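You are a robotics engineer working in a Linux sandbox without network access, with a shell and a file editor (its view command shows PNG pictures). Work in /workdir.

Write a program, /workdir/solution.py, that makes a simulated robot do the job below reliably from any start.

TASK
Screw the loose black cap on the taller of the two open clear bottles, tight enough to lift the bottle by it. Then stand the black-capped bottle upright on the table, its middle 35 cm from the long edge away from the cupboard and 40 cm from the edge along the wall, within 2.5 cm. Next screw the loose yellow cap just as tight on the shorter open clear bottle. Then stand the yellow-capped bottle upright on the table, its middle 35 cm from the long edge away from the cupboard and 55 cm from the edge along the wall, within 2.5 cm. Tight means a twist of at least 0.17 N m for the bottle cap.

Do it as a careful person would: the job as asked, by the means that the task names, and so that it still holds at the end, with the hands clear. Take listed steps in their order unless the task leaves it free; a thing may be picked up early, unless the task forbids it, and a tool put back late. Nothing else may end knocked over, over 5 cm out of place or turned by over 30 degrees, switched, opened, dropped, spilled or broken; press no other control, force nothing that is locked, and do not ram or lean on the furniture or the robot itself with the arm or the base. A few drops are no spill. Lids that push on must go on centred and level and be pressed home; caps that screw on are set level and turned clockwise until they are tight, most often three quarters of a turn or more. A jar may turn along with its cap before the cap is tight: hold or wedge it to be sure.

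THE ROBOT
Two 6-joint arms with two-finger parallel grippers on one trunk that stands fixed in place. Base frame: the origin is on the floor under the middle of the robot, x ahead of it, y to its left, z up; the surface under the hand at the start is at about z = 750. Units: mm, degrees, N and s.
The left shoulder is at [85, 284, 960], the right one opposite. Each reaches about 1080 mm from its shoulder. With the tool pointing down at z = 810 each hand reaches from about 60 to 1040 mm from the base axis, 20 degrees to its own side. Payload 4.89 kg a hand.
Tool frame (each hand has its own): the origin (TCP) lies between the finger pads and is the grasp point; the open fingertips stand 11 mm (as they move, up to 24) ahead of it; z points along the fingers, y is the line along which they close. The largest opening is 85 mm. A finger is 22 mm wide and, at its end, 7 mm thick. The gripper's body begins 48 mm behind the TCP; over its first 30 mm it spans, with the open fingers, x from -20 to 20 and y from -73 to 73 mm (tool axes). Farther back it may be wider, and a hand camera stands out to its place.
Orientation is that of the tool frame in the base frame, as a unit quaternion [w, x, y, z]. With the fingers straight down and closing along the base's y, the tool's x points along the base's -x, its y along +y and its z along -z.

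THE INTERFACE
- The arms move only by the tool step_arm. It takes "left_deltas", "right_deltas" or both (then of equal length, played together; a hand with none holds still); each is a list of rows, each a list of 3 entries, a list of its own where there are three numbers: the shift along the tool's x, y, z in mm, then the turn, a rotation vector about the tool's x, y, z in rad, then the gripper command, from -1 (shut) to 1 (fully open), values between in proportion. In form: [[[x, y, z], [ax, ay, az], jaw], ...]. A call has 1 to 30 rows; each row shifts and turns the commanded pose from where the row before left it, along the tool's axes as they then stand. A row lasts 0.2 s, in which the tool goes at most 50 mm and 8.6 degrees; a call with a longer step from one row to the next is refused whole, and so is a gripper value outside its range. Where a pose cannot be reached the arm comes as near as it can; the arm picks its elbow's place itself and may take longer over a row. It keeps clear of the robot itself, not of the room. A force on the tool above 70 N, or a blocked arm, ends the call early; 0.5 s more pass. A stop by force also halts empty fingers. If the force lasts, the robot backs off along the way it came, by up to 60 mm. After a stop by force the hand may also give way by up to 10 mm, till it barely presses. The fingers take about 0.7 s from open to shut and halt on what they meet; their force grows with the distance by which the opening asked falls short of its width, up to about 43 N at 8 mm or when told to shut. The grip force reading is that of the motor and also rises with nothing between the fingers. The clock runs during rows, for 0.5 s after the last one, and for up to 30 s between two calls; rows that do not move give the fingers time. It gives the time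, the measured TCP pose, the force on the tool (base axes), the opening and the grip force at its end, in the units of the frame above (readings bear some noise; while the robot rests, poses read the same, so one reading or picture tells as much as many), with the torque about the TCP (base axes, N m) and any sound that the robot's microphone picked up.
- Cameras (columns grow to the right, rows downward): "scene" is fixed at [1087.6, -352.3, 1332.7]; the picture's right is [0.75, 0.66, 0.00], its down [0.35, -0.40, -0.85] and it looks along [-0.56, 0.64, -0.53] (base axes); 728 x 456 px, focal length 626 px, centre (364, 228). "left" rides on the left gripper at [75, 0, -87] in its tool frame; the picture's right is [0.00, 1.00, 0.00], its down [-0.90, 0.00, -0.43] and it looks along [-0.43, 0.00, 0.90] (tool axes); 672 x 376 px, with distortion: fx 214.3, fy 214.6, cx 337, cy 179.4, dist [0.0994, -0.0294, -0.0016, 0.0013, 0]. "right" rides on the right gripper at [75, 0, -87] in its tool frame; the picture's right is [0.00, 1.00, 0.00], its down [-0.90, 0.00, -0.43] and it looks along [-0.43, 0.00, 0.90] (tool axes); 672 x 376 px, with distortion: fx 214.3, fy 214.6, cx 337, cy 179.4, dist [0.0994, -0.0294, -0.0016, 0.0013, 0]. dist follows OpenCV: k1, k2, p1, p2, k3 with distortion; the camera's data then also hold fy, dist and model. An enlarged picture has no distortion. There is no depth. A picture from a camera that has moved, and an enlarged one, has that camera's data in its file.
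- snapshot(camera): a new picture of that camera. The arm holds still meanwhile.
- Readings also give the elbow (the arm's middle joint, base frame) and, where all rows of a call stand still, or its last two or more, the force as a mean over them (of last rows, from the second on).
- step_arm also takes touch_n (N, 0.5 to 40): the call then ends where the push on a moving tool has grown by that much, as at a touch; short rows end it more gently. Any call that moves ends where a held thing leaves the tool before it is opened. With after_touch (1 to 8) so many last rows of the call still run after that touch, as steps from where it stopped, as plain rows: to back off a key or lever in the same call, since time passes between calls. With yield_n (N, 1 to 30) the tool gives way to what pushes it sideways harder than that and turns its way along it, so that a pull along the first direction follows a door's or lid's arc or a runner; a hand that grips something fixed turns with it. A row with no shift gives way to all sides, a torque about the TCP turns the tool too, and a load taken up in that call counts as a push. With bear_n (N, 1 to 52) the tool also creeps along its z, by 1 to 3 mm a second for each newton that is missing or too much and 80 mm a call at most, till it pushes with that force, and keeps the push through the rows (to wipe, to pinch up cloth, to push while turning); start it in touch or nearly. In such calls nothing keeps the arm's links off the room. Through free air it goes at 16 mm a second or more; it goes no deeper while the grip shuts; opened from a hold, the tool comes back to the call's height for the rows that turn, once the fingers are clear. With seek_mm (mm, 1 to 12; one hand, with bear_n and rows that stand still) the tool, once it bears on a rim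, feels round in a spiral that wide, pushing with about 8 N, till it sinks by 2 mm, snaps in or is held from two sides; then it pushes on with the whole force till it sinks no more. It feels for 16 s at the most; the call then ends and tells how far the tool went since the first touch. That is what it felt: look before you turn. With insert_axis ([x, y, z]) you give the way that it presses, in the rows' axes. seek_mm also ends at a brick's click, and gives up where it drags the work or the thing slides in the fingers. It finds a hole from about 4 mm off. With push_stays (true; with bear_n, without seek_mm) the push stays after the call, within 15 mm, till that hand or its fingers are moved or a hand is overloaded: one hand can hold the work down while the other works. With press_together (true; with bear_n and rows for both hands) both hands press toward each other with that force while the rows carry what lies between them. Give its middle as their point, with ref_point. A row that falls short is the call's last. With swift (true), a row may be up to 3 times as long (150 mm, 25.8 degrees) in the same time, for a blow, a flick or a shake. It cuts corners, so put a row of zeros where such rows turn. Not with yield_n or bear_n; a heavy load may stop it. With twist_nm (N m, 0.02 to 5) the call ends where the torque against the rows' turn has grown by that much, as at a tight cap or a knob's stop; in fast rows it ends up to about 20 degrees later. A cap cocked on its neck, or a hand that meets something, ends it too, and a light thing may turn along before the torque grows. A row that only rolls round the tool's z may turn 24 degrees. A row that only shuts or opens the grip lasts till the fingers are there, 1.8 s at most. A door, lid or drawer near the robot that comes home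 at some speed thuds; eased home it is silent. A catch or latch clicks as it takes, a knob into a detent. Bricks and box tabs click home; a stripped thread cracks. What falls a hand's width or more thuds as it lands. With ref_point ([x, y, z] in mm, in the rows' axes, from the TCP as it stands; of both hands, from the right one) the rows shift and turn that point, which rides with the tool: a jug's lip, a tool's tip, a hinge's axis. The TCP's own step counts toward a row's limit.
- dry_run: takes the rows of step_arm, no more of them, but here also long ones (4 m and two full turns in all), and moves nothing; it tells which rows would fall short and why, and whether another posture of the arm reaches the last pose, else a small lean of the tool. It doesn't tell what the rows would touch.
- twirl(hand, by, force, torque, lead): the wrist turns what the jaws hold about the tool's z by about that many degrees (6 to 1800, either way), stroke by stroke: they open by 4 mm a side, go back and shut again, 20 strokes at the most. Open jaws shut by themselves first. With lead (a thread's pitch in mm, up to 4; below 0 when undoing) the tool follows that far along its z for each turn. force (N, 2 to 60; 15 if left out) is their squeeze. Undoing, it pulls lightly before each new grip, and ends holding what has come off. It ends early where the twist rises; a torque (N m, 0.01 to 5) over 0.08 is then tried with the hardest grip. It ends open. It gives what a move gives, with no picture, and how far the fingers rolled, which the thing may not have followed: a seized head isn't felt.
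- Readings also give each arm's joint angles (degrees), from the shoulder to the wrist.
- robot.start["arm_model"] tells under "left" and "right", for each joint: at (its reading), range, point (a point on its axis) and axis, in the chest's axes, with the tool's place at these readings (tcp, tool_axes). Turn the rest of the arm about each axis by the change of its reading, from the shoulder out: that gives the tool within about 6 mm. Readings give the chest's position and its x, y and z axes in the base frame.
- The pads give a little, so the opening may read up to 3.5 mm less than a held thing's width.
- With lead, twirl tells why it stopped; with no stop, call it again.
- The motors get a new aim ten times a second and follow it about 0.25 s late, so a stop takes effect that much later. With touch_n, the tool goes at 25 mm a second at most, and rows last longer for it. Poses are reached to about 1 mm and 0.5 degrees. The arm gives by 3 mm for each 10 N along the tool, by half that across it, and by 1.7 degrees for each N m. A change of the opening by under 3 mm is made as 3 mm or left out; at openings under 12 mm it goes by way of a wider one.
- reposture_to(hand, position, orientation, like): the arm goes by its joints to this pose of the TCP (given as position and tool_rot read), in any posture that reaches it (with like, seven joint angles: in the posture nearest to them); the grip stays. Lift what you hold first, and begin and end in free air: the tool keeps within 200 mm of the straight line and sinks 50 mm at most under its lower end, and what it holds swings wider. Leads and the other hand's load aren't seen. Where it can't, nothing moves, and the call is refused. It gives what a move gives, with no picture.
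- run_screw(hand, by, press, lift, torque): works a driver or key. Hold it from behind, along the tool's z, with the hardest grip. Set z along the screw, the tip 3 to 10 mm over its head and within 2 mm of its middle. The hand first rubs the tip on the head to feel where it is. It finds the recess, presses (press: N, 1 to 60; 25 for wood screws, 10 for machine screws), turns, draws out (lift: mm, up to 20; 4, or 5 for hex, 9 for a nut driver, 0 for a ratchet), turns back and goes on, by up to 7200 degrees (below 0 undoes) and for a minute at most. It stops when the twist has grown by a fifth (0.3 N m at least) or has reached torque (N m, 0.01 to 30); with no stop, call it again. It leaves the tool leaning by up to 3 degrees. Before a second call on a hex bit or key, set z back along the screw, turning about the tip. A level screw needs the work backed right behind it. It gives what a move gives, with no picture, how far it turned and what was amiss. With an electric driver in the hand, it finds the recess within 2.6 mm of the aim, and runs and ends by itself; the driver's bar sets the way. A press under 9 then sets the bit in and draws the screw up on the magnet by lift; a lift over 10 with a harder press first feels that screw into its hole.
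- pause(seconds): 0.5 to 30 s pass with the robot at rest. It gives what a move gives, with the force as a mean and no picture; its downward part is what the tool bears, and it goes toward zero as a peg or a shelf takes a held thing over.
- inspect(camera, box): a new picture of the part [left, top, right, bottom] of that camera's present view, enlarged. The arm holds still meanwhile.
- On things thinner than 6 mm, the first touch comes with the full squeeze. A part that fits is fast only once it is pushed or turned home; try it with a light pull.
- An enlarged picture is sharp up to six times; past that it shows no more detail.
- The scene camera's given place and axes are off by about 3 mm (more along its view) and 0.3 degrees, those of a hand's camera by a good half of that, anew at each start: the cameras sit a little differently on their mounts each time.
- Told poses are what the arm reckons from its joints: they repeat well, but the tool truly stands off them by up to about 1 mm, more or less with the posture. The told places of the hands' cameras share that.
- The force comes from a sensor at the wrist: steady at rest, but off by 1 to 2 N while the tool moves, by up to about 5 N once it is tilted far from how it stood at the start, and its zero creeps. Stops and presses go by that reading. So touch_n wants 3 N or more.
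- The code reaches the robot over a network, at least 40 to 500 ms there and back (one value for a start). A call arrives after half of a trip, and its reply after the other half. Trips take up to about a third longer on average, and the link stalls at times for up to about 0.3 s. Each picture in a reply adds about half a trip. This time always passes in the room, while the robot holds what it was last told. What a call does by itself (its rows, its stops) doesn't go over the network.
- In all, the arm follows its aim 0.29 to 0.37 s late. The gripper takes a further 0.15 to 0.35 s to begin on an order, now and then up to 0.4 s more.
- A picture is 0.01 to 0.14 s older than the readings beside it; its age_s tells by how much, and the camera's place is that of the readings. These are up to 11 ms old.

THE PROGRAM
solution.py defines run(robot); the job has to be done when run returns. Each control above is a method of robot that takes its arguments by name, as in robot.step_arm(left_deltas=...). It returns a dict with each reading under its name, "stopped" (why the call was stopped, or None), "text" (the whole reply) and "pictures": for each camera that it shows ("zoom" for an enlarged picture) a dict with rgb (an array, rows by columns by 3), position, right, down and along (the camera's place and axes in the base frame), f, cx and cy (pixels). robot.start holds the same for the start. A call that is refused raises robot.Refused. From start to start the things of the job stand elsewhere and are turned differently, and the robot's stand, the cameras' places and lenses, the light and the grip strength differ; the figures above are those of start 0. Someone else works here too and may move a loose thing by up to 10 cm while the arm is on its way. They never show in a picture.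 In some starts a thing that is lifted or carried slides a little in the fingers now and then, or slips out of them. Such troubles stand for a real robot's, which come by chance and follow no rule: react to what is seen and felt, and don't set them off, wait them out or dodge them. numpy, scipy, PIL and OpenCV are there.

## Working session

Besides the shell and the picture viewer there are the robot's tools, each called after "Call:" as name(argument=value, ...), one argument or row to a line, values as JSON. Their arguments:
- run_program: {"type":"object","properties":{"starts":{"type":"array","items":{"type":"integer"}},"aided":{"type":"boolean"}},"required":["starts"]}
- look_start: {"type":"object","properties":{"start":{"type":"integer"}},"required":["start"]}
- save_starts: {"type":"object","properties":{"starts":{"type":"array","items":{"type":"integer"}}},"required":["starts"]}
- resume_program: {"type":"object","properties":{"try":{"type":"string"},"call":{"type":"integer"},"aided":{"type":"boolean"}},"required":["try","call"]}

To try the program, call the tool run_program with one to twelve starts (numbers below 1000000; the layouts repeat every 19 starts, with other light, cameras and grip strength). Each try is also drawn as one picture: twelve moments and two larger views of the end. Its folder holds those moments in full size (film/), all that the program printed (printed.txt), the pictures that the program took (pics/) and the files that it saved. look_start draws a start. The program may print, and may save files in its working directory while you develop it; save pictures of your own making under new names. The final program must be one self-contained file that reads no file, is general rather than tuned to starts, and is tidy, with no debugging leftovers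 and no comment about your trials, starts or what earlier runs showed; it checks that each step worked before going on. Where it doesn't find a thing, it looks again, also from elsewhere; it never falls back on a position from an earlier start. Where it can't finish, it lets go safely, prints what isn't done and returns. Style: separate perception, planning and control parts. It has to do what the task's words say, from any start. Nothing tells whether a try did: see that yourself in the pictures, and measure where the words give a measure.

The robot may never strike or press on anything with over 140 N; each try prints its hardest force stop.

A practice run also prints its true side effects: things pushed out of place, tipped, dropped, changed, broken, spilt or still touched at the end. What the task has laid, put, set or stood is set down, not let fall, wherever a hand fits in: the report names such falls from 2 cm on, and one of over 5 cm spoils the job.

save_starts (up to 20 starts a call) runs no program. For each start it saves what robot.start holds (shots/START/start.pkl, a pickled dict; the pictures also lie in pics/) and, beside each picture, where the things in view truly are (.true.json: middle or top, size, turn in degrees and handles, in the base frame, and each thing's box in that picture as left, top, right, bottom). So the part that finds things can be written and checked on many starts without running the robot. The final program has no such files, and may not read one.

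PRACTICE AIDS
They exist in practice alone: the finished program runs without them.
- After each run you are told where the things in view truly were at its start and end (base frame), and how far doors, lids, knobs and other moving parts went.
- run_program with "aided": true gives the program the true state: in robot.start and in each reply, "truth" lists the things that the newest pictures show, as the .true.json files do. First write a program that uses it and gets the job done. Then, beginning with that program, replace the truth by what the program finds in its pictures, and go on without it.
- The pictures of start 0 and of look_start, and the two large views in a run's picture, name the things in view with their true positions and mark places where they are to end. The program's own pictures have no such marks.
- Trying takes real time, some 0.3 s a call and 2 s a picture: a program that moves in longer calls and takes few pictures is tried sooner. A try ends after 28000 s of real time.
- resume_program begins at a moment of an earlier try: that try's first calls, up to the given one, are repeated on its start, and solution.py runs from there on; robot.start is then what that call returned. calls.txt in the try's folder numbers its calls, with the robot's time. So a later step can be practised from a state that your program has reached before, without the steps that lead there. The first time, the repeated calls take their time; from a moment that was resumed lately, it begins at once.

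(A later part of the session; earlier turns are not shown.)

View /workdir/dev/m_scene0.png

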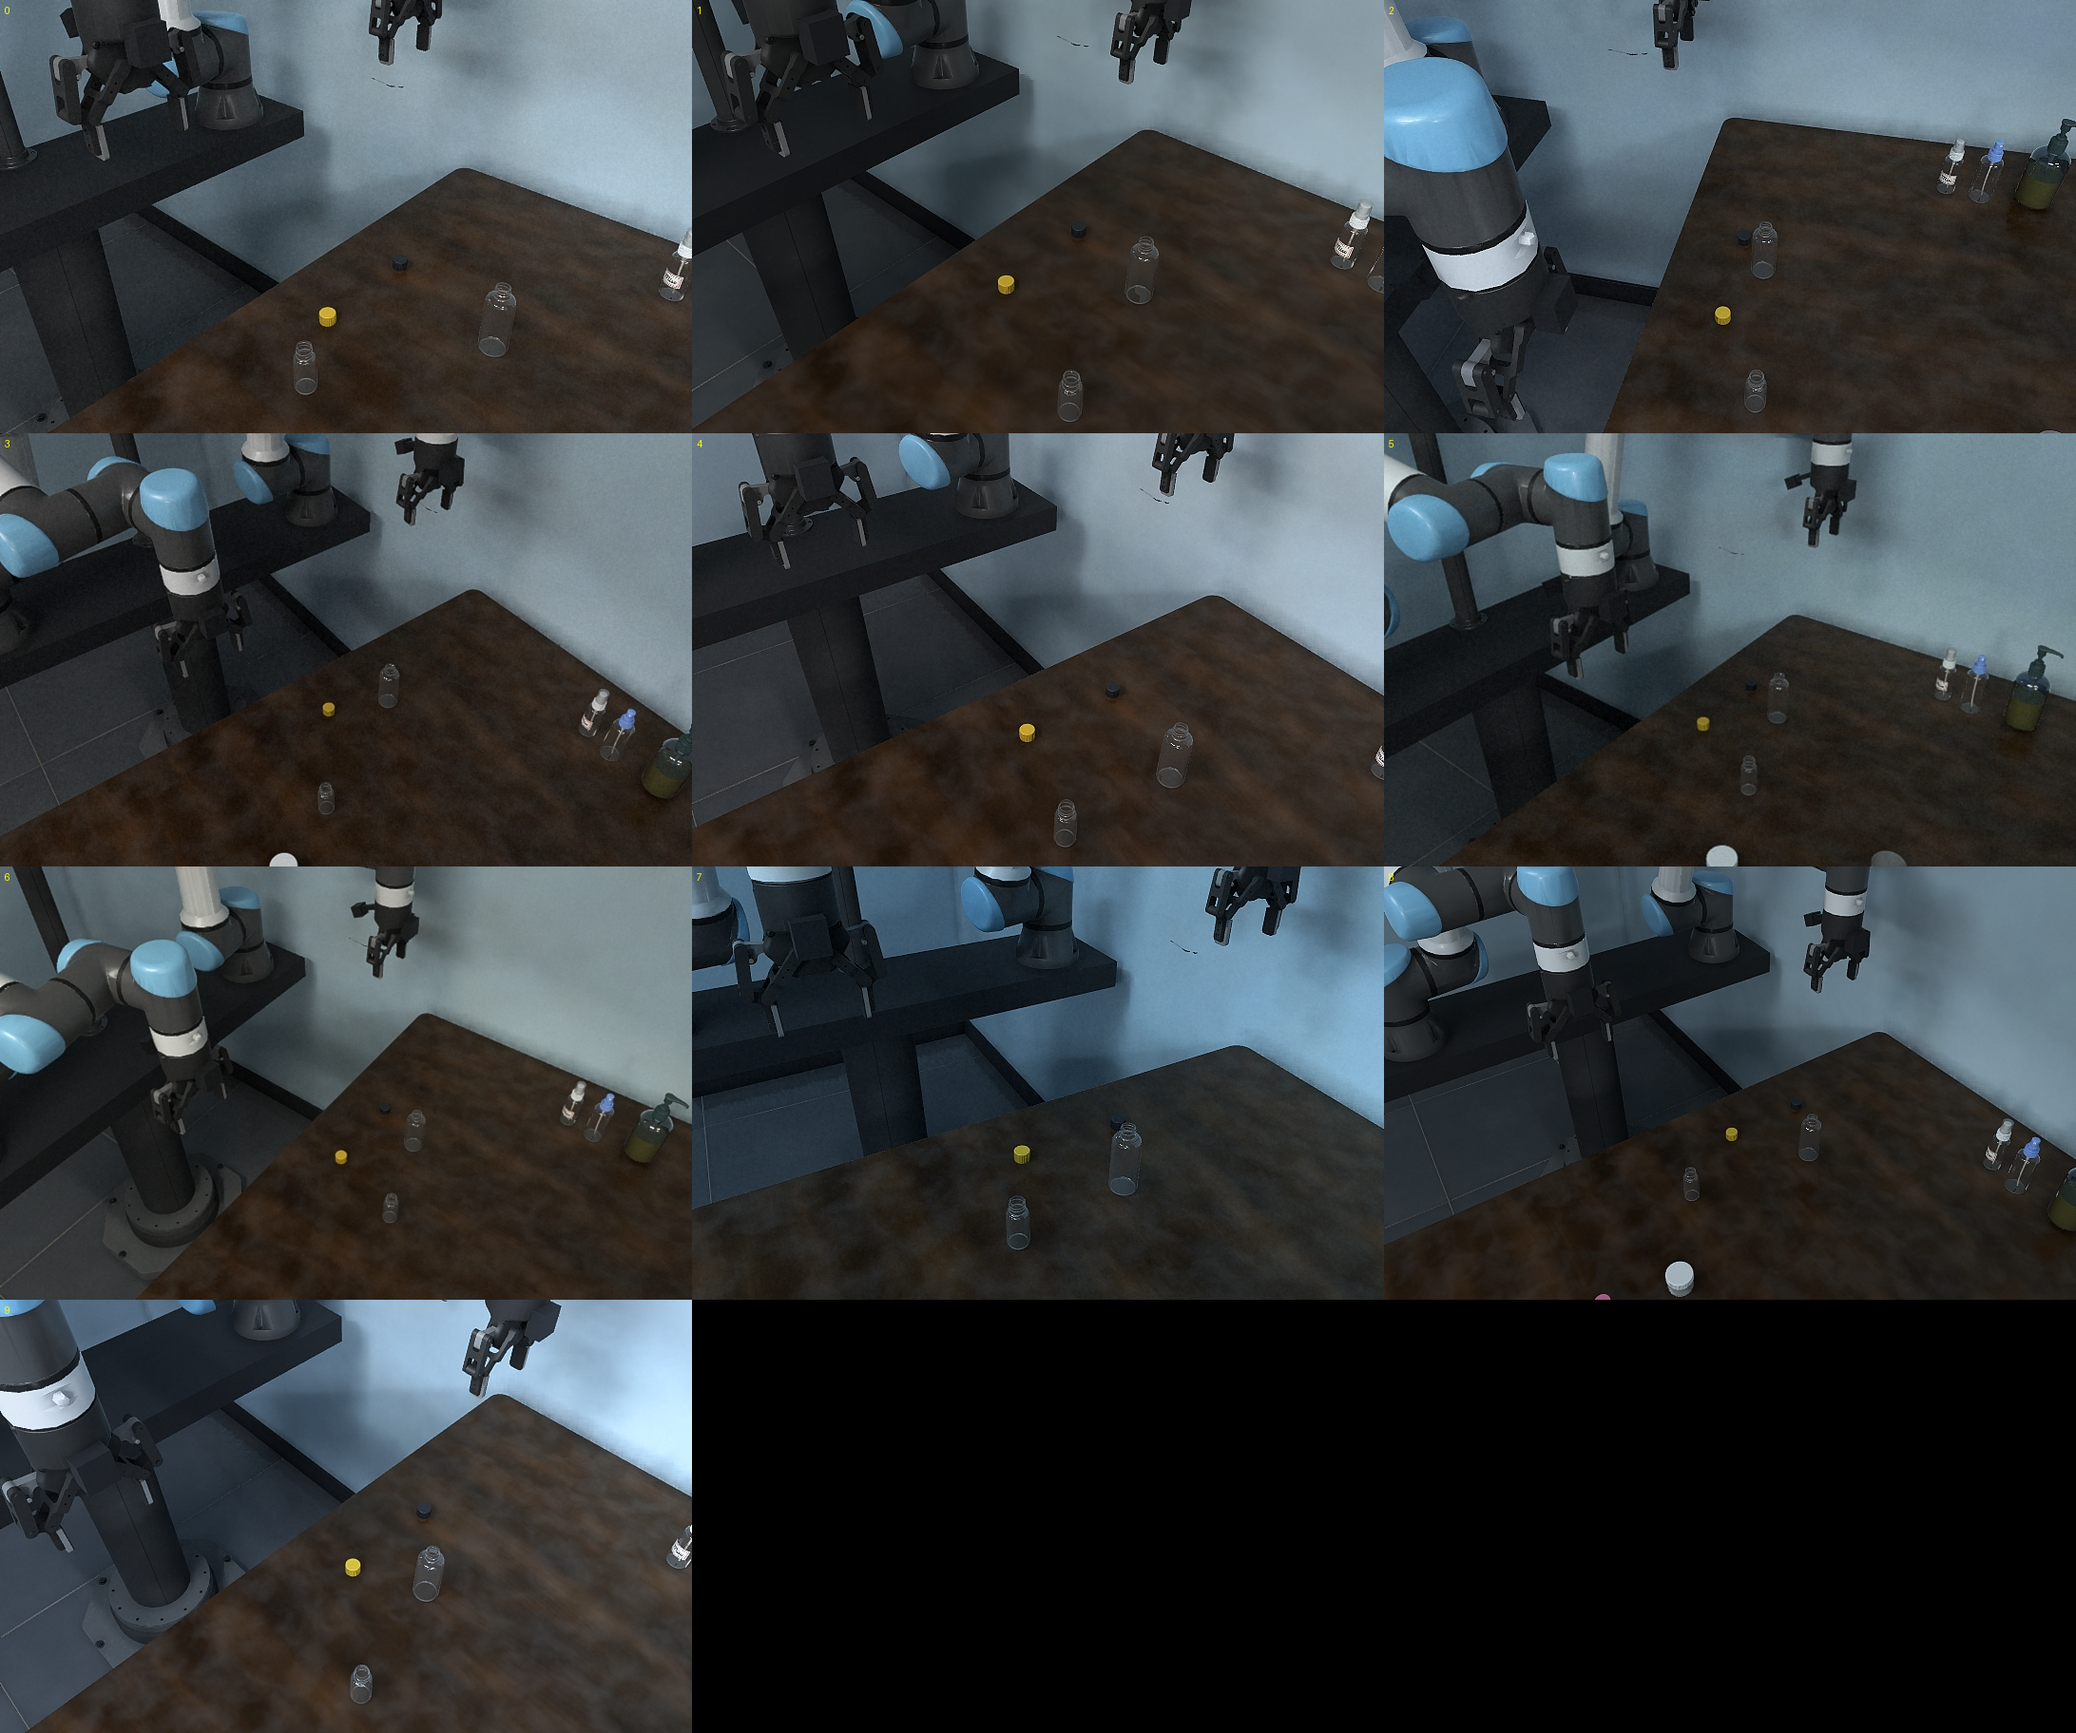

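View /workdir/dev/m_right0.png

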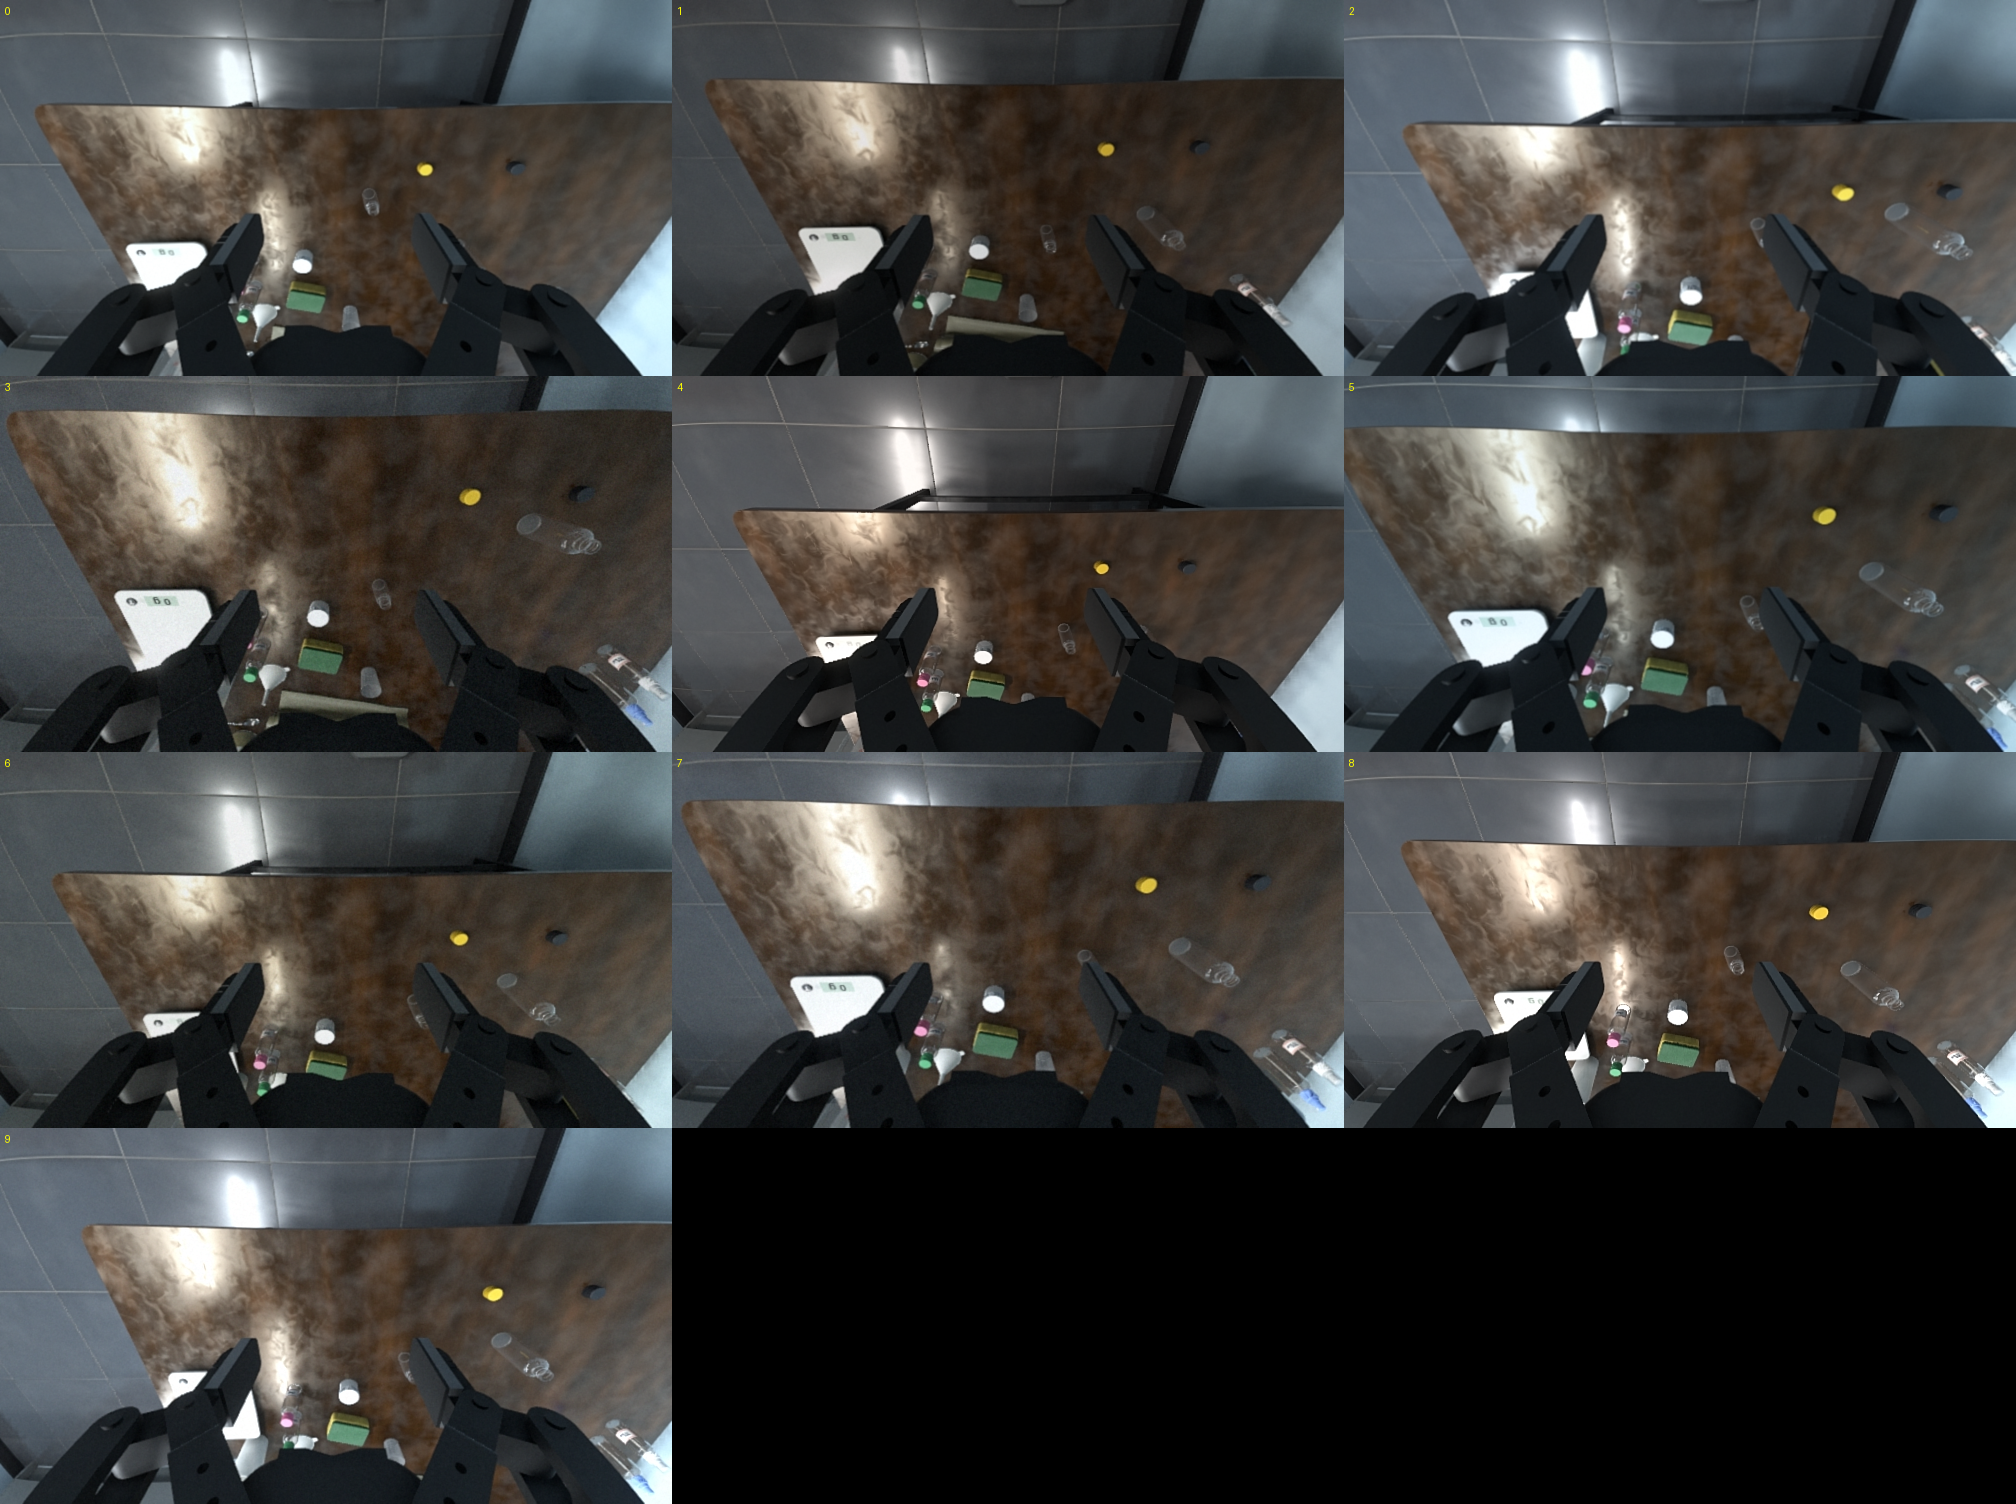

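```bash
cd /workdir; cat > dev/util.py <<'EOF'
import pickle, json, numpy as np, cv2
from PIL import Image, ImageDraw
def load(i): return pickle.load(open(f'/workdir/shots/{i}/start.pkl','rb'))
def truth(i):
    T={}
    for c in ['scene','left','right']:
        for t in json.load(open(f'/workdir/shots/{i}/pics/000_{c}.true.json'))['things']:
            T[(t['name'],tuple(t.get('centre',t.get('top',[]))))]=t
    return list(T.values())
def proj(p,X):
    X=np.asarray(X,float)-p['position']
    x=X@p['right']; y=X@p['down']; z=X@p['along']
    x=x/z;y=y/z
    if 'dist' in p:
        k1,k2,p1,p2,k3=p['dist']; r2=x*x+y*y; s=1+k1*r2+k2*r2*r2+k3*r2**3
        x,y=x*s+2*p1*x*y+p2*(r2+2*x*x), y*s+p1*(r2+2*y*y)+2*p2*x*y
    return np.stack([p['cx']+p['f']*x,p['cy']+p.get('fy',p['f'])*y],-1)
def ortho(p,x0,x1,y0,y1,z=750,res=1.0):
    X,Y=np.meshgrid(np.arange(x0,x1,res),np.arange(y0,y1,res),indexing='ij')
    uv=proj(p,np.stack([X,Y,0*X+z],-1)).astype(np.float32)
    return cv2.remap(p['rgb'],uv[...,0],uv[...,1],cv2.INTER_LINEAR)
def montage(ims,n,scale=1):
    w=max(i.shape[1] for i in ims);h=max(i.shape[0] for i in ims)
    M=np.zeros((h*((len(ims)+n-1)//n),w*n,3),np.uint8)
    for j,im in enumerate(ims):
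        if im.ndim==2: im=np.dstack([im]*3)
        M[(j//n)*h:(j//n)*h+im.shape[0],(j%n)*w:(j%n)*w+im.shape[1]]=im
    return Image.fromarray(cv2.resize(M,None,fx=scale,fy=scale,interpolation=cv2.INTER_AREA if scale<1 else cv2.INTER_CUBIC))
EOF
cd dev; python3 -c "
from util import *
montage([load(i)['pictures']['scene']['rgb'] for i in range(10,19)],3,0.62).save('a.png')
s=load(0)
ims=[]
for c in ['scene','left']:
    o=ortho(s['pictures'][c],480,980,300,700)
    o[50,::4]=(255,0,0); o[::4,350]=(255,0,0)
    ims.append(o)
montage(ims,2).save('b.png')
"
```

```text
(no output)
```

View /workdir/dev/a.png

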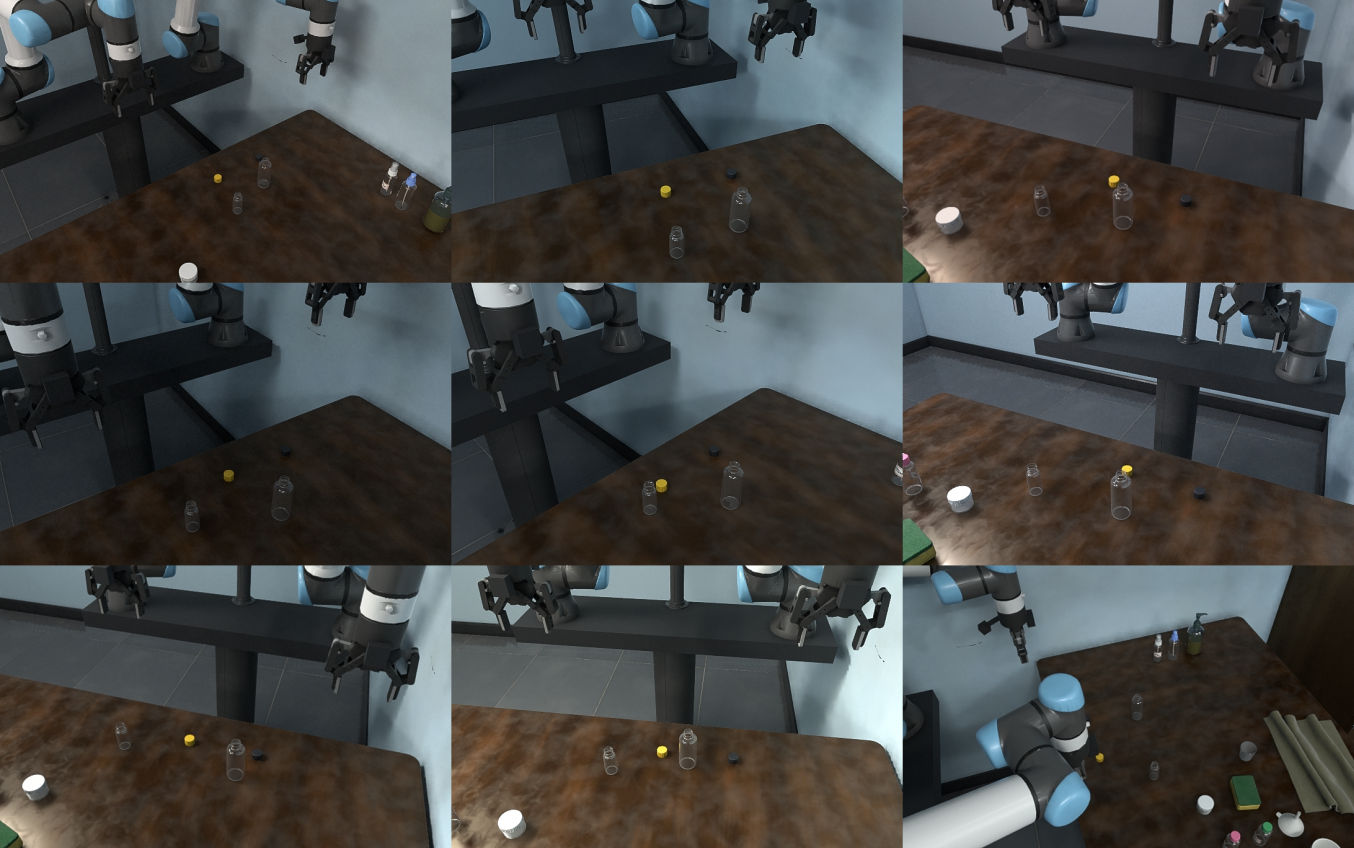

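View /workdir/dev/b.png

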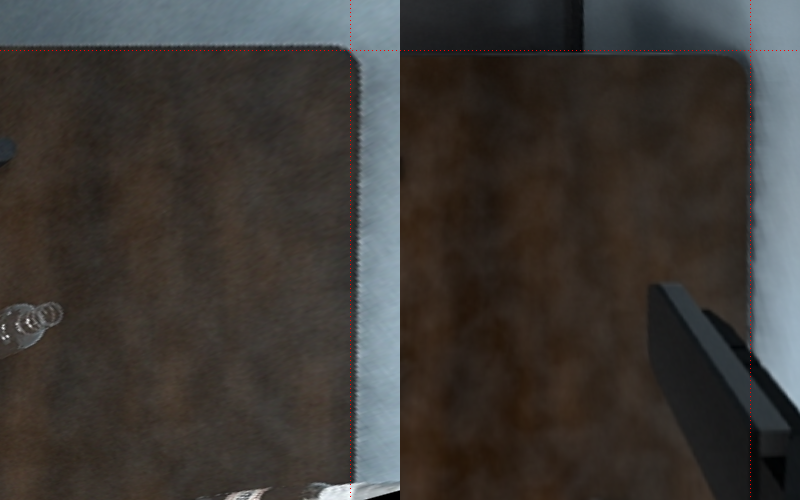

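```bash
cd /workdir/dev; cat > base.py <<'EOF'
import numpy as np, pickle
from scipy.spatial.transform import Rotation as Rot
from scipy.optimize import least_squares
UP=np.array([0,0,1.])
def rot_of(q): return Rot.from_quat([q[1],q[2],q[3],q[0]]).as_matrix()
def quat_of(R):
    x,y,z,w=Rot.from_matrix(R).as_quat(); return [float(w),float(x),float(y),float(z)]
def tool_axes(heading,dip=90.):
    """fingers point toward heading (deg), dip below level; the camera is behind/above"""
    a,d=np.radians([heading,dip])
    f=np.array([np.cos(a),np.sin(a),0])
    z=f*np.cos(d)-UP*np.sin(d); y=np.cross(UP,f)
    return np.column_stack([np.cross(y,z),y,z])
class Kin:
    def __init__(s,start,side):
        m=start['arm_model'][side]; s.at=np.array(m['at']); s.rng=np.array(m['range']); s.pt=np.array(m['point'])+start['chest position']
        s.ax=np.array(m['axis']); s.tcp=np.array(m['tcp'])+start['chest position']; s.R=np.array(m['tool_axes']).T
    def fk(s,q):
        R=np.eye(3);t=np.zeros(3);pts=[]
        for i in range(7):
            pts.append(R@s.pt[i]+t)
            Ri=Rot.from_rotvec(s.ax[i]*np.radians(q[i]-s.at[i])).as_matrix()
            t=t+R@(s.pt[i]-Ri@s.pt[i]); R=R@Ri
        return R@s.tcp+t,R@s.R,np.array(pts)
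    def ik(s,p,R,seed):
        idx=[0,1,3,4,5,6]
        def full(x):
            q=np.zeros(7);q[idx]=x;return q
        def f(x):
            a,b,_=s.fk(full(x)); return np.r_[a-p,200*Rot.from_matrix(b@R.T).as_rotvec()]
        r=least_squares(f,np.clip(np.array(seed,float)[idx],s.rng[idx,0]+1,s.rng[idx,1]-1),bounds=(s.rng[idx,0],s.rng[idx,1]))
        return full(r.x),np.linalg.norm(r.fun)
class Hand:
    def __init__(s,bot,side): s.bot=bot; s.side=side; s.jaw=1.
    @property
    def p(s): return np.array(s.bot.r[s.side+'_position'],float)
    @property
    def R(s): return rot_of(s.bot.r[s.side+'_tool_rot'])
    @property
    def width(s): return s.bot.r[s.side+'_gripper_width']
    def rows(s,p,R,step=40.,turn=8.,p0=None,R0=None):
        p0=s.p if p0 is None else p0; R0=s.R if R0 is None else R0
        w=Rot.from_matrix(R0.T@R).as_rotvec(); d=np.array(p)-p0
        n=max(1,int(np.ceil(max(np.linalg.norm(d)/step,np.degrees(np.linalg.norm(w))/turn))))
        return [[((R0@Rot.from_rotvec(w*k/n).as_matrix()).T@d/n).tolist(),(w/n).tolist(),s.jaw] for k in range(n)]
    def play(s,rows,**k):
        for i in range(0,len(rows),30):
            r=s.bot.call('step_arm',**{s.side+'_deltas':rows[i:i+30]},**k)
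            if r['stopped']: break
        return r
    def go(s,p,R=None,step=40.,**k):
        return s.play(s.rows(p,s.R if R is None else R,step),**k)
    def grip(s,w):
        s.jaw=float(np.clip(w/42.5-1,-1,1)); return s.play([[[0,0,0],[0,0,0],s.jaw]])
class Bot:
    def __init__(s,robot):
        s.robot=robot; s.r=robot.start; s.L=Hand(s,'left'); s.R=Hand(s,'right'); s.n=0; s.verbose=False
    def call(s,name,**k):
        r=getattr(s.robot,name)(**k); s.n+=1
        if 'left_position' in r: s.r=r
        if s.verbose: print('##',s.n,name,list(r.get('pictures',{})),'\n'+r['text'])
        return r
    def show(s,tag,side):
        r=s.r
        print(s.n,tag,r['time_s'],'p',r[side+'_position'],'F',r[side+'_wrist_force'],'T',r[side+'_torque'],'w',r[side+'_gripper_width'],r[side+'_grip_force'],'stop',r['stopped'])
    def extra(s,r):
        print('   |',' / '.join(l for l in r['text'].split('\n') if not l.startswith(('left_','right_','chest','time_s'))))
EOF
python3 -c "
from base import *; from util import *
np.set_printoptions(precision=0,suppress=True,linewidth=200)
s=load(0); K=Kin(s,'right')
rng=np.random.default_rng(0)
for head in [30,50,70,90,110]:
    sols={}
    for k in range(25):
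        seed=[10,30,0,90,rng.uniform(-60,270),rng.uniform(-170,170),rng.uniform(-170,170)]
        q,e=K.ik(np.array([680,-60,775.]),tool_axes(head,15),seed)
        if e<1: sols[tuple(np.round(q/3))]=q
    for q in sols.values(): print(head,q,K.fk(q)[2][3:].tolist().__class__ and np.round(K.fk(q)[2][3:]).astype(int).tolist())
"
```

```text
30 [ 14.  66.   0. 107. 247.  75.  -4.] [[436, -318, 1130], [482, -307, 741], [452, -183, 741], [561, -129, 812]]
50 [  6.  46.   0. 101.  36. -48. 166.] [[361, -383, 1258], [577, -362, 931], [565, -236, 931], [592, -165, 812]]
50 [  6.  66.   0. 105. 240.  47. -14.] [[446, -375, 1131], [507, -369, 744], [495, -243, 744], [592, -165, 812]]
70 [  1.  65.   0. 101. 219.  25. -34.] [[446, -408, 1138], [541, -407, 758], [540, -280, 758], [633, -189, 812]]
70 [  1.  54.   0.  85.  11. -25. 146.] [[403, -409, 1211], [662, -406, 917], [661, -279, 917], [633, -189, 812]]
90 [ -1.  56.   0.  99. 152.  15. -93.] [[413, -417, 1197], [579, -420, 842], [580, -293, 842], [680, -197, 812]]
90 [ -1.  74.   0.  54. -55. -15.  87.] [[469, -418, 1074], [778, -422, 833], [780, -295, 833], [680, -197, 812]]
110 [   1.   57.    0.   77.   83.   24. -144.] [[418, -410, 1189], [698, -407, 916], [697, -280, 916], [727, -189, 812]]
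110 [  1.  90.   0.  30. 249. -24.  36.] [[485, -409, 957], [824, -406, 760], [823, -279, 760], [727, -189, 812]]
```

```bash
cd /workdir; cat > dev/e1.py <<'EOF'
def run(robot):
    b=Bot(robot); T={}
    for t in robot.start['truth']: print(t)
    L,Rr=b.L,b.R
    big=np.array([853,219,750.])
    b.verbose=True
    L.go(big+[0,0,170],tool_axes(0))
    b.verbose=False
    r=b.call('snapshot',camera='left'); print(r.keys()); print(r['text'][:600])
    r=b.call('inspect',camera='left',box=[237,80,437,280]); print({k:v for k,v in r['pictures']['zoom'].items() if k!='rgb'}, r['pictures']['zoom']['rgb'].shape)
    r=b.call('inspect',camera='scene',box=[463,277,584,398]); print({k:v for k,v in r['pictures']['zoom'].items() if k!='rgb'}, r['pictures']['zoom']['rgb'].shape)
    K=Kin(robot.start,'right')
    Rs=tool_axes(50+180,180-15)
    p=np.array([620,-130,950.])
    q,e=K.ik(p,Rs,[6,46,0,101,36,-48,-14]); print(q,e)
    b.verbose=True
    b.call('reposture_to',hand='right',position=p.tolist(),orientation=quat_of(Rs),like=q.tolist())
    b.verbose=False
    b.call('snapshot',camera='scene')
    small=np.array([712,3,750.])
    f=np.array([np.cos(np.radians(50)),np.sin(np.radians(50)),0])
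    Rr.go(small-90*f+[0,0,60],Rs); b.show('a','right')
    Rr.go(small-90*f+[0,0,30],Rs,touch_n=8); b.show('a','right')
    b.call('snapshot',camera='right')
    Rr.go(small-5*f+[0,0,28],Rs,touch_n=8); b.show('a','right')
    b.call('snapshot',camera='right')
    b.call('snapshot',camera='scene')
    Rr.grip(20); b.show('grip','right')
    b.call('snapshot',camera='right')
    r=b.call('inspect',camera='scene',box=[140,250,400,456])
    Rr.grip(85)
EOF
cat dev/base.py dev/e1.py > solution.py
```

```text
(no output)
```

Call:
run_program(
  starts=[0],
  aided=true,
)

```text
start 0: the program ran to its end; ended at 24 s after 16 calls; force stops 0; side effects: none; picture: runs/002_start0/film.png
truly, at the start (base frame, mm): large travel bottle middle [853.0, 219.0, 803.0], turned 122.0 degrees; table top top [1000.0, 25.0, 750.0], turned 0.0 degrees; small travel bottle middle [712.0, 3.0, 785.0], turned -39.0 degrees; bottle cap middle [650.0, 280.0, 758.0], turned 0.0 degrees; bottle cap middle [650.0, 110.0, 758.0], turned 0.0 degrees
truly, at the end (base frame, mm): large travel bottle middle [853.0, 219.0, 803.0], turned 122.0 degrees; table top top [1000.0, 25.0, 750.0], turned 0.0 degrees; small travel bottle middle [712.0, 3.0, 785.0], turned -39.0 degrees; bottle cap middle [650.0, 110.0, 758.0], turned 0.0 degrees; jar lid middle [890.0, -150.0, 779.0], turned 0.0 degrees; travel jar middle [890.0, -150.0, 766.0], turned 0.0 degrees; bottle cap middle [650.0, 280.0, 758.0], turned 0.0 degrees; white spray button middle [999.0, 496.0, 859.0], slid to -0.0 (shut 0.0, open 5.0); spray hood middle [999.0, 496.0, 856.0], turned -25.0 degrees; spray top middle [999.0, 496.0, 803.0], turned -25.0 degrees; medium travel bottle middle [900.0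, -280.0, 793.0], turned -85.0 degrees; slim spray bottle middle [999.0, 496.0, 795.0], turned -25.0 degrees; blue spray button middle [1061.0, 486.0, 874.0], slid to -0.0 (shut 0.0, open 5.0); spray top middle [1061.0, 486.0, 811.0], turned 20.0 degrees; sponge middle [1020.0, -150.0, 766.0]; tall spray bottle middle [1061.0, 486.0, 803.0], turned 20.0 degrees
truly, parts that move: white spray button slides from 0 (shut) to 5 (open) mm: -0 at the start, -0 to -0 on the way, -0 at the end; blue spray button slides from 0 (shut) to 5 (open) mm: -0 at the start, -0 to -0 on the way, -0 at the end
, 51.4, 100.6, 90.1, 4.9]
left_elbow: [381.2, 386.1, 1236.0]
right_position: [556.1, -66.2, 1074.4]
right_tool_rot: [0.0, 0.0, 1.0, 0.0]
right_wrist_force: [-0.3, 0.6, -0.6]
right_torque: [-0.09, -0.04, -0.01]
right_gripper_width: 85.1
right_grip_force: 0.1
right_joint angles: [22.8, 14.5, 0.0, 83.6, 98.1, 90.0, 22.8]
right_elbow: [155.2, -372.0, 1371.0]
left joints allow a turn about the tool's z of: [180.0, -170.0]
chest position: [0.0, 0.0, 960.0]
chest axes: [[1.0, -0.0001, 0.0], [0.0001, 1.0, 0.0001], [0.0, -0.0001, 1.0]]
dict_keys(['stopped', 'text', 'taken', 'truth', 'pictures'])
taken
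{'position': array([ 777.6,  218.9, 1007.4]), 'right': array([-1.4e-03,  1.0e+00, -7.0e-04]), 'down': array([0.9033, 0.0015, 0.4289]), 'along': array([ 4.289e-01,  1.000e-04, -9.033e-01]), 'f': 413.1, 'cx': 336.1, 'cy': 187.2, 'age_s': 0.036} (378, 672, 3)
{'position': array([1087.6, -352.3, 1332.7]), 'right': array([0.7509, 0.6605, 0.    ]), 'down': array([ 0.3519, -0.4001, -0.8462]), 'along': array([-0.5589,  0.6354, -0.5329]), 'f': 2360.7, 'cx': -237.1, 'cy': -184.7, 'age_s': 0.035} (456, 728, 3)
[ -3.26101983  20.10071333   0.         110.52582952  16.48785346
 -39.28783012 -19.1216732 ] 1.1054480573818048e-11
## 5 reposture_to [] 
time_s: 8.5
left_position: [852.8, 218.6, 919.6]
left_tool_rot: [-0.001, -0.001, 1.0, 0.0]
left_wrist_force: [-0.3, 0.4, -0.1]
left_torque: [-0.09, -0.05, 0.0]
left_gripper_width: 85.1
left_grip_force: 0.0
left_joint angles: [4.8, 49.4, 0.0, 51.6, 100.9, 90.0, 4.9]
left_elbow: [381.0, 386.0, 1237.0]
right_position: [620.1, -130.2, 949.5]
right_tool_rot: [-0.259, 0.719, 0.335, 0.551]
right_wrist_force: [-4.7, 2.7, -3.7]
right_torque: [0.29, -0.45, -0.64]
right_gripper_width: 85.1
right_grip_force: 0.0
right_joint angles: [-3.3, 20.2, 0.0, 110.4, 16.4, -39.2, -19.0]
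right_elbow: [207.0, -421.2, 1359.1]
chest position: [0.0, 0.1, 960.0]
chest axes: [[1.0, 0.0, 0.0], [0.0, 1.0, 0.0], [0.0, 0.0, 1.0]]
7 a 10.9 p [654.6, -65.9, 810.4] F [-4.9, 3.1, -3.3] T [0.24, -0.45, -0.69] w 85.1 0.0 stop None
8 a 13.2 p [654.2, -66.6, 780.1] F [-4.6, 2.8, -3.5] T [0.27, -0.43, -0.64] w 85.1 0.0 stop None
10 a 17.0 p [683.0, -30.1, 779.3] F [-4.8, 3.1, -3.5] T [0.29, -0.44, -0.69] w 85.1 0.1 stop stopped in row 2 (right hand): the force on the tool changed by as much as was asked; the commanded pose now lies on the row's line, as far along as the tool got
13 grip 20.3 p [683.0, -30.8, 779.6] F [-4.7, 3.0, -3.6] T [0.29, -0.45, -0.67] w 20.3 0.0 stop None
```

```bash
cd /workdir; ls runs/002_start0 runs/002_start0/pics; cat runs/002_start0/calls.txt | cut -c1-200; head -c 1500 runs/002_start0/printed.txt | tail -c 900
```

```text
runs/002_start0:
calls.txt
film
film.png
pics
printed.txt
solution.py

runs/002_start0/pics:
000_left.json
000_left.png
000_right.json
000_right.png
000_scene.json
000_scene.png
002_left.json
002_left.png
003_zoom.json
003_zoom.png
004_zoom.json
004_zoom.png
007_scene.json
007_scene.png
010_right.json
010_right.png
013_right.json
013_right.png
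014_scene.json
014_scene.png
016_right.json
016_right.png
017_zoom.json
017_zoom.png
1 2.7 s step_arm
2 3.2 s snapshot
3 3.8 s inspect
4 4.4 s inspect
5 8.5 s reposture_to
6 8.9 s snapshot
7 10.9 s step_arm
8 13.2 s step_arm
9 13.6 s snapshot
10 17.0 s step_arm
11 17.3 s snapshot
12 17.9 s snapshot
13 20.3 s step_arm
14 20.7 s snapshot
15 21.3 s inspect
16 23.5 s step_arm
.0], 'yaw': 0.0, 'tilt': 0, 'foot_top_z': [750.0, 766.0]}
## 1 step_arm [] 
time_s: 2.7
left_position: [852.8, 218.3, 919.7]
left_tool_rot: [-0.002, -0.001, 1.0, 0.001]
left_wrist_force: [-0.8, 0.7, -0.1]
left_torque: [-0.12, -0.12, 0.03]
left_gripper_width: 85.1
left_grip_force: 0.0
left_joint angles: [4.9, 49.5, 0.0, 51.4, 100.6, 90.1, 4.9]
left_elbow: [381.2, 386.1, 1236.0]
right_position: [556.1, -66.2, 1074.4]
right_tool_rot: [0.0, 0.0, 1.0, 0.0]
right_wrist_force: [-0.3, 0.6, -0.6]
right_torque: [-0.09, -0.04, -0.01]
right_gripper_width: 85.1
right_grip_force: 0.1
right_joint angles: [22.8, 14.5, 0.0, 83.6, 98.1, 90.0, 22.8]
right_elbow: [155.2, -372.0, 1371.0]
left joints allow a turn about the tool's z of: [180.0, -170.0]
chest position: [0.0, 0.0, 960.0]
chest axes: [[1.0, -0.0001, 0.0], [0.0001, 1.0, 0.0001], [0.0, -0.0001, 1.0]]
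dict_keys(['stopped', 'text', 'taken', 'truth', 
```

View /workdir/runs/002_start0/film.png

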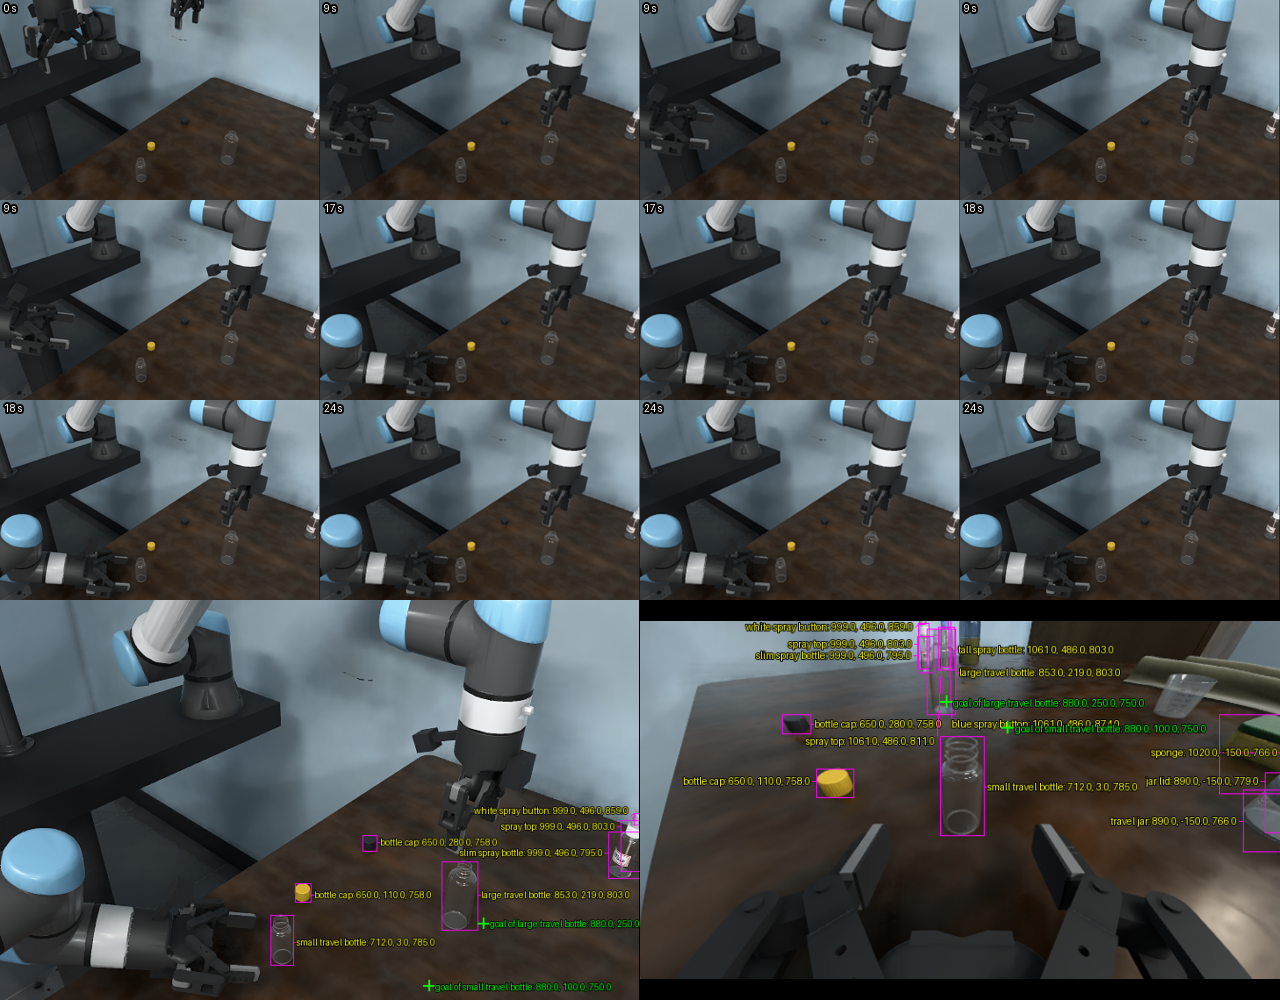

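```bash
cd /workdir; cat > dev/e2.py <<'EOF'
def run(robot):
    b=Bot(robot); L,Rr=b.L,b.R
    c=robot.start['pictures']['scene']
    z=c['down']; y=c['along']; R=np.column_stack([np.cross(y,z),y,z]); U,_,V=np.linalg.svd(R); R=U@V
    p=c['position']+700*c['along']+60*c['down']
    print(p)
    Rr.go([450,-450,1100]); 
    L.go(p,R); L.go(p,R); L.grip(24); b.show('a','left')
    out=[]
    r=b.call('inspect',camera='scene',box=[160,50,560,310]); out.append((r['pictures']['zoom'],L.p,L.R,L.width))
    L.go(p,R@Rot.from_rotvec([0,0,np.pi/2]).as_matrix())
    r=b.call('inspect',camera='scene',box=[160,50,560,310]); out.append((r['pictures']['zoom'],L.p,L.R,L.width))
    L.grip(85)
    r=b.call('inspect',camera='scene',box=[160,50,560,310]); out.append((r['pictures']['zoom'],L.p,L.R,L.width))
    L.grip(40)
    r=b.call('inspect',camera='scene',box=[160,50,560,310]); out.append((r['pictures']['zoom'],L.p,L.R,L.width))
    pickle.dump(out,open('geo.pkl','wb'))
EOF
cat dev/base.py dev/e2.py > solution.py
cd dev; python3 -c "
from util import *
ims=[np.array(Image.open(f'../runs/002_start0/pics/{n}.png').convert('RGB')) for n in ['002_left','003_zoom','004_zoom','017_zoom']]
montage(ims,2).save('a.png')"
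```

```text
(no output)
```

Call:
run_program(
  starts=[0],
)

```text
start 0: the program ran to its end; ended at 20 s after 11 calls; force stops 0; side effects: none; picture: runs/003_start0/film.png
truly, at the start (base frame, mm): large travel bottle middle [853.0, 219.0, 803.0], turned 122.0 degrees; table top top [1000.0, 25.0, 750.0], turned 0.0 degrees; small travel bottle middle [712.0, 3.0, 785.0], turned -39.0 degrees; bottle cap middle [650.0, 280.0, 758.0], turned 0.0 degrees; bottle cap middle [650.0, 110.0, 758.0], turned 0.0 degrees
truly, at the end (base frame, mm): large travel bottle middle [853.0, 219.0, 803.0], turned 122.0 degrees; small travel bottle middle [712.0, 3.0, 785.0], turned -39.0 degrees; bottle cap middle [650.0, 110.0, 758.0], turned 0.0 degrees; bottle cap middle [650.0, 280.0, 758.0], turned 0.0 degrees; jar lid middle [890.0, -150.0, 779.0], turned 0.0 degrees; travel jar middle [890.0, -150.0, 766.0], turned 0.0 degrees; sponge middle [1020.0, -150.0, 766.0]; bottle cap middle [900.0, -280.0, 831.0], turned -85.0 degrees; medium travel bottle middle [900.0, -280.0, 793.0], turned -85.0 degrees
[717.484  68.474 908.898]
4 a 9.7 p [718.1, 68.4, 909.3] F [0.3, 0.5, 0.8] T [-0.03, 0.09, -0.05] w 24.3 0.1 stop None
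```

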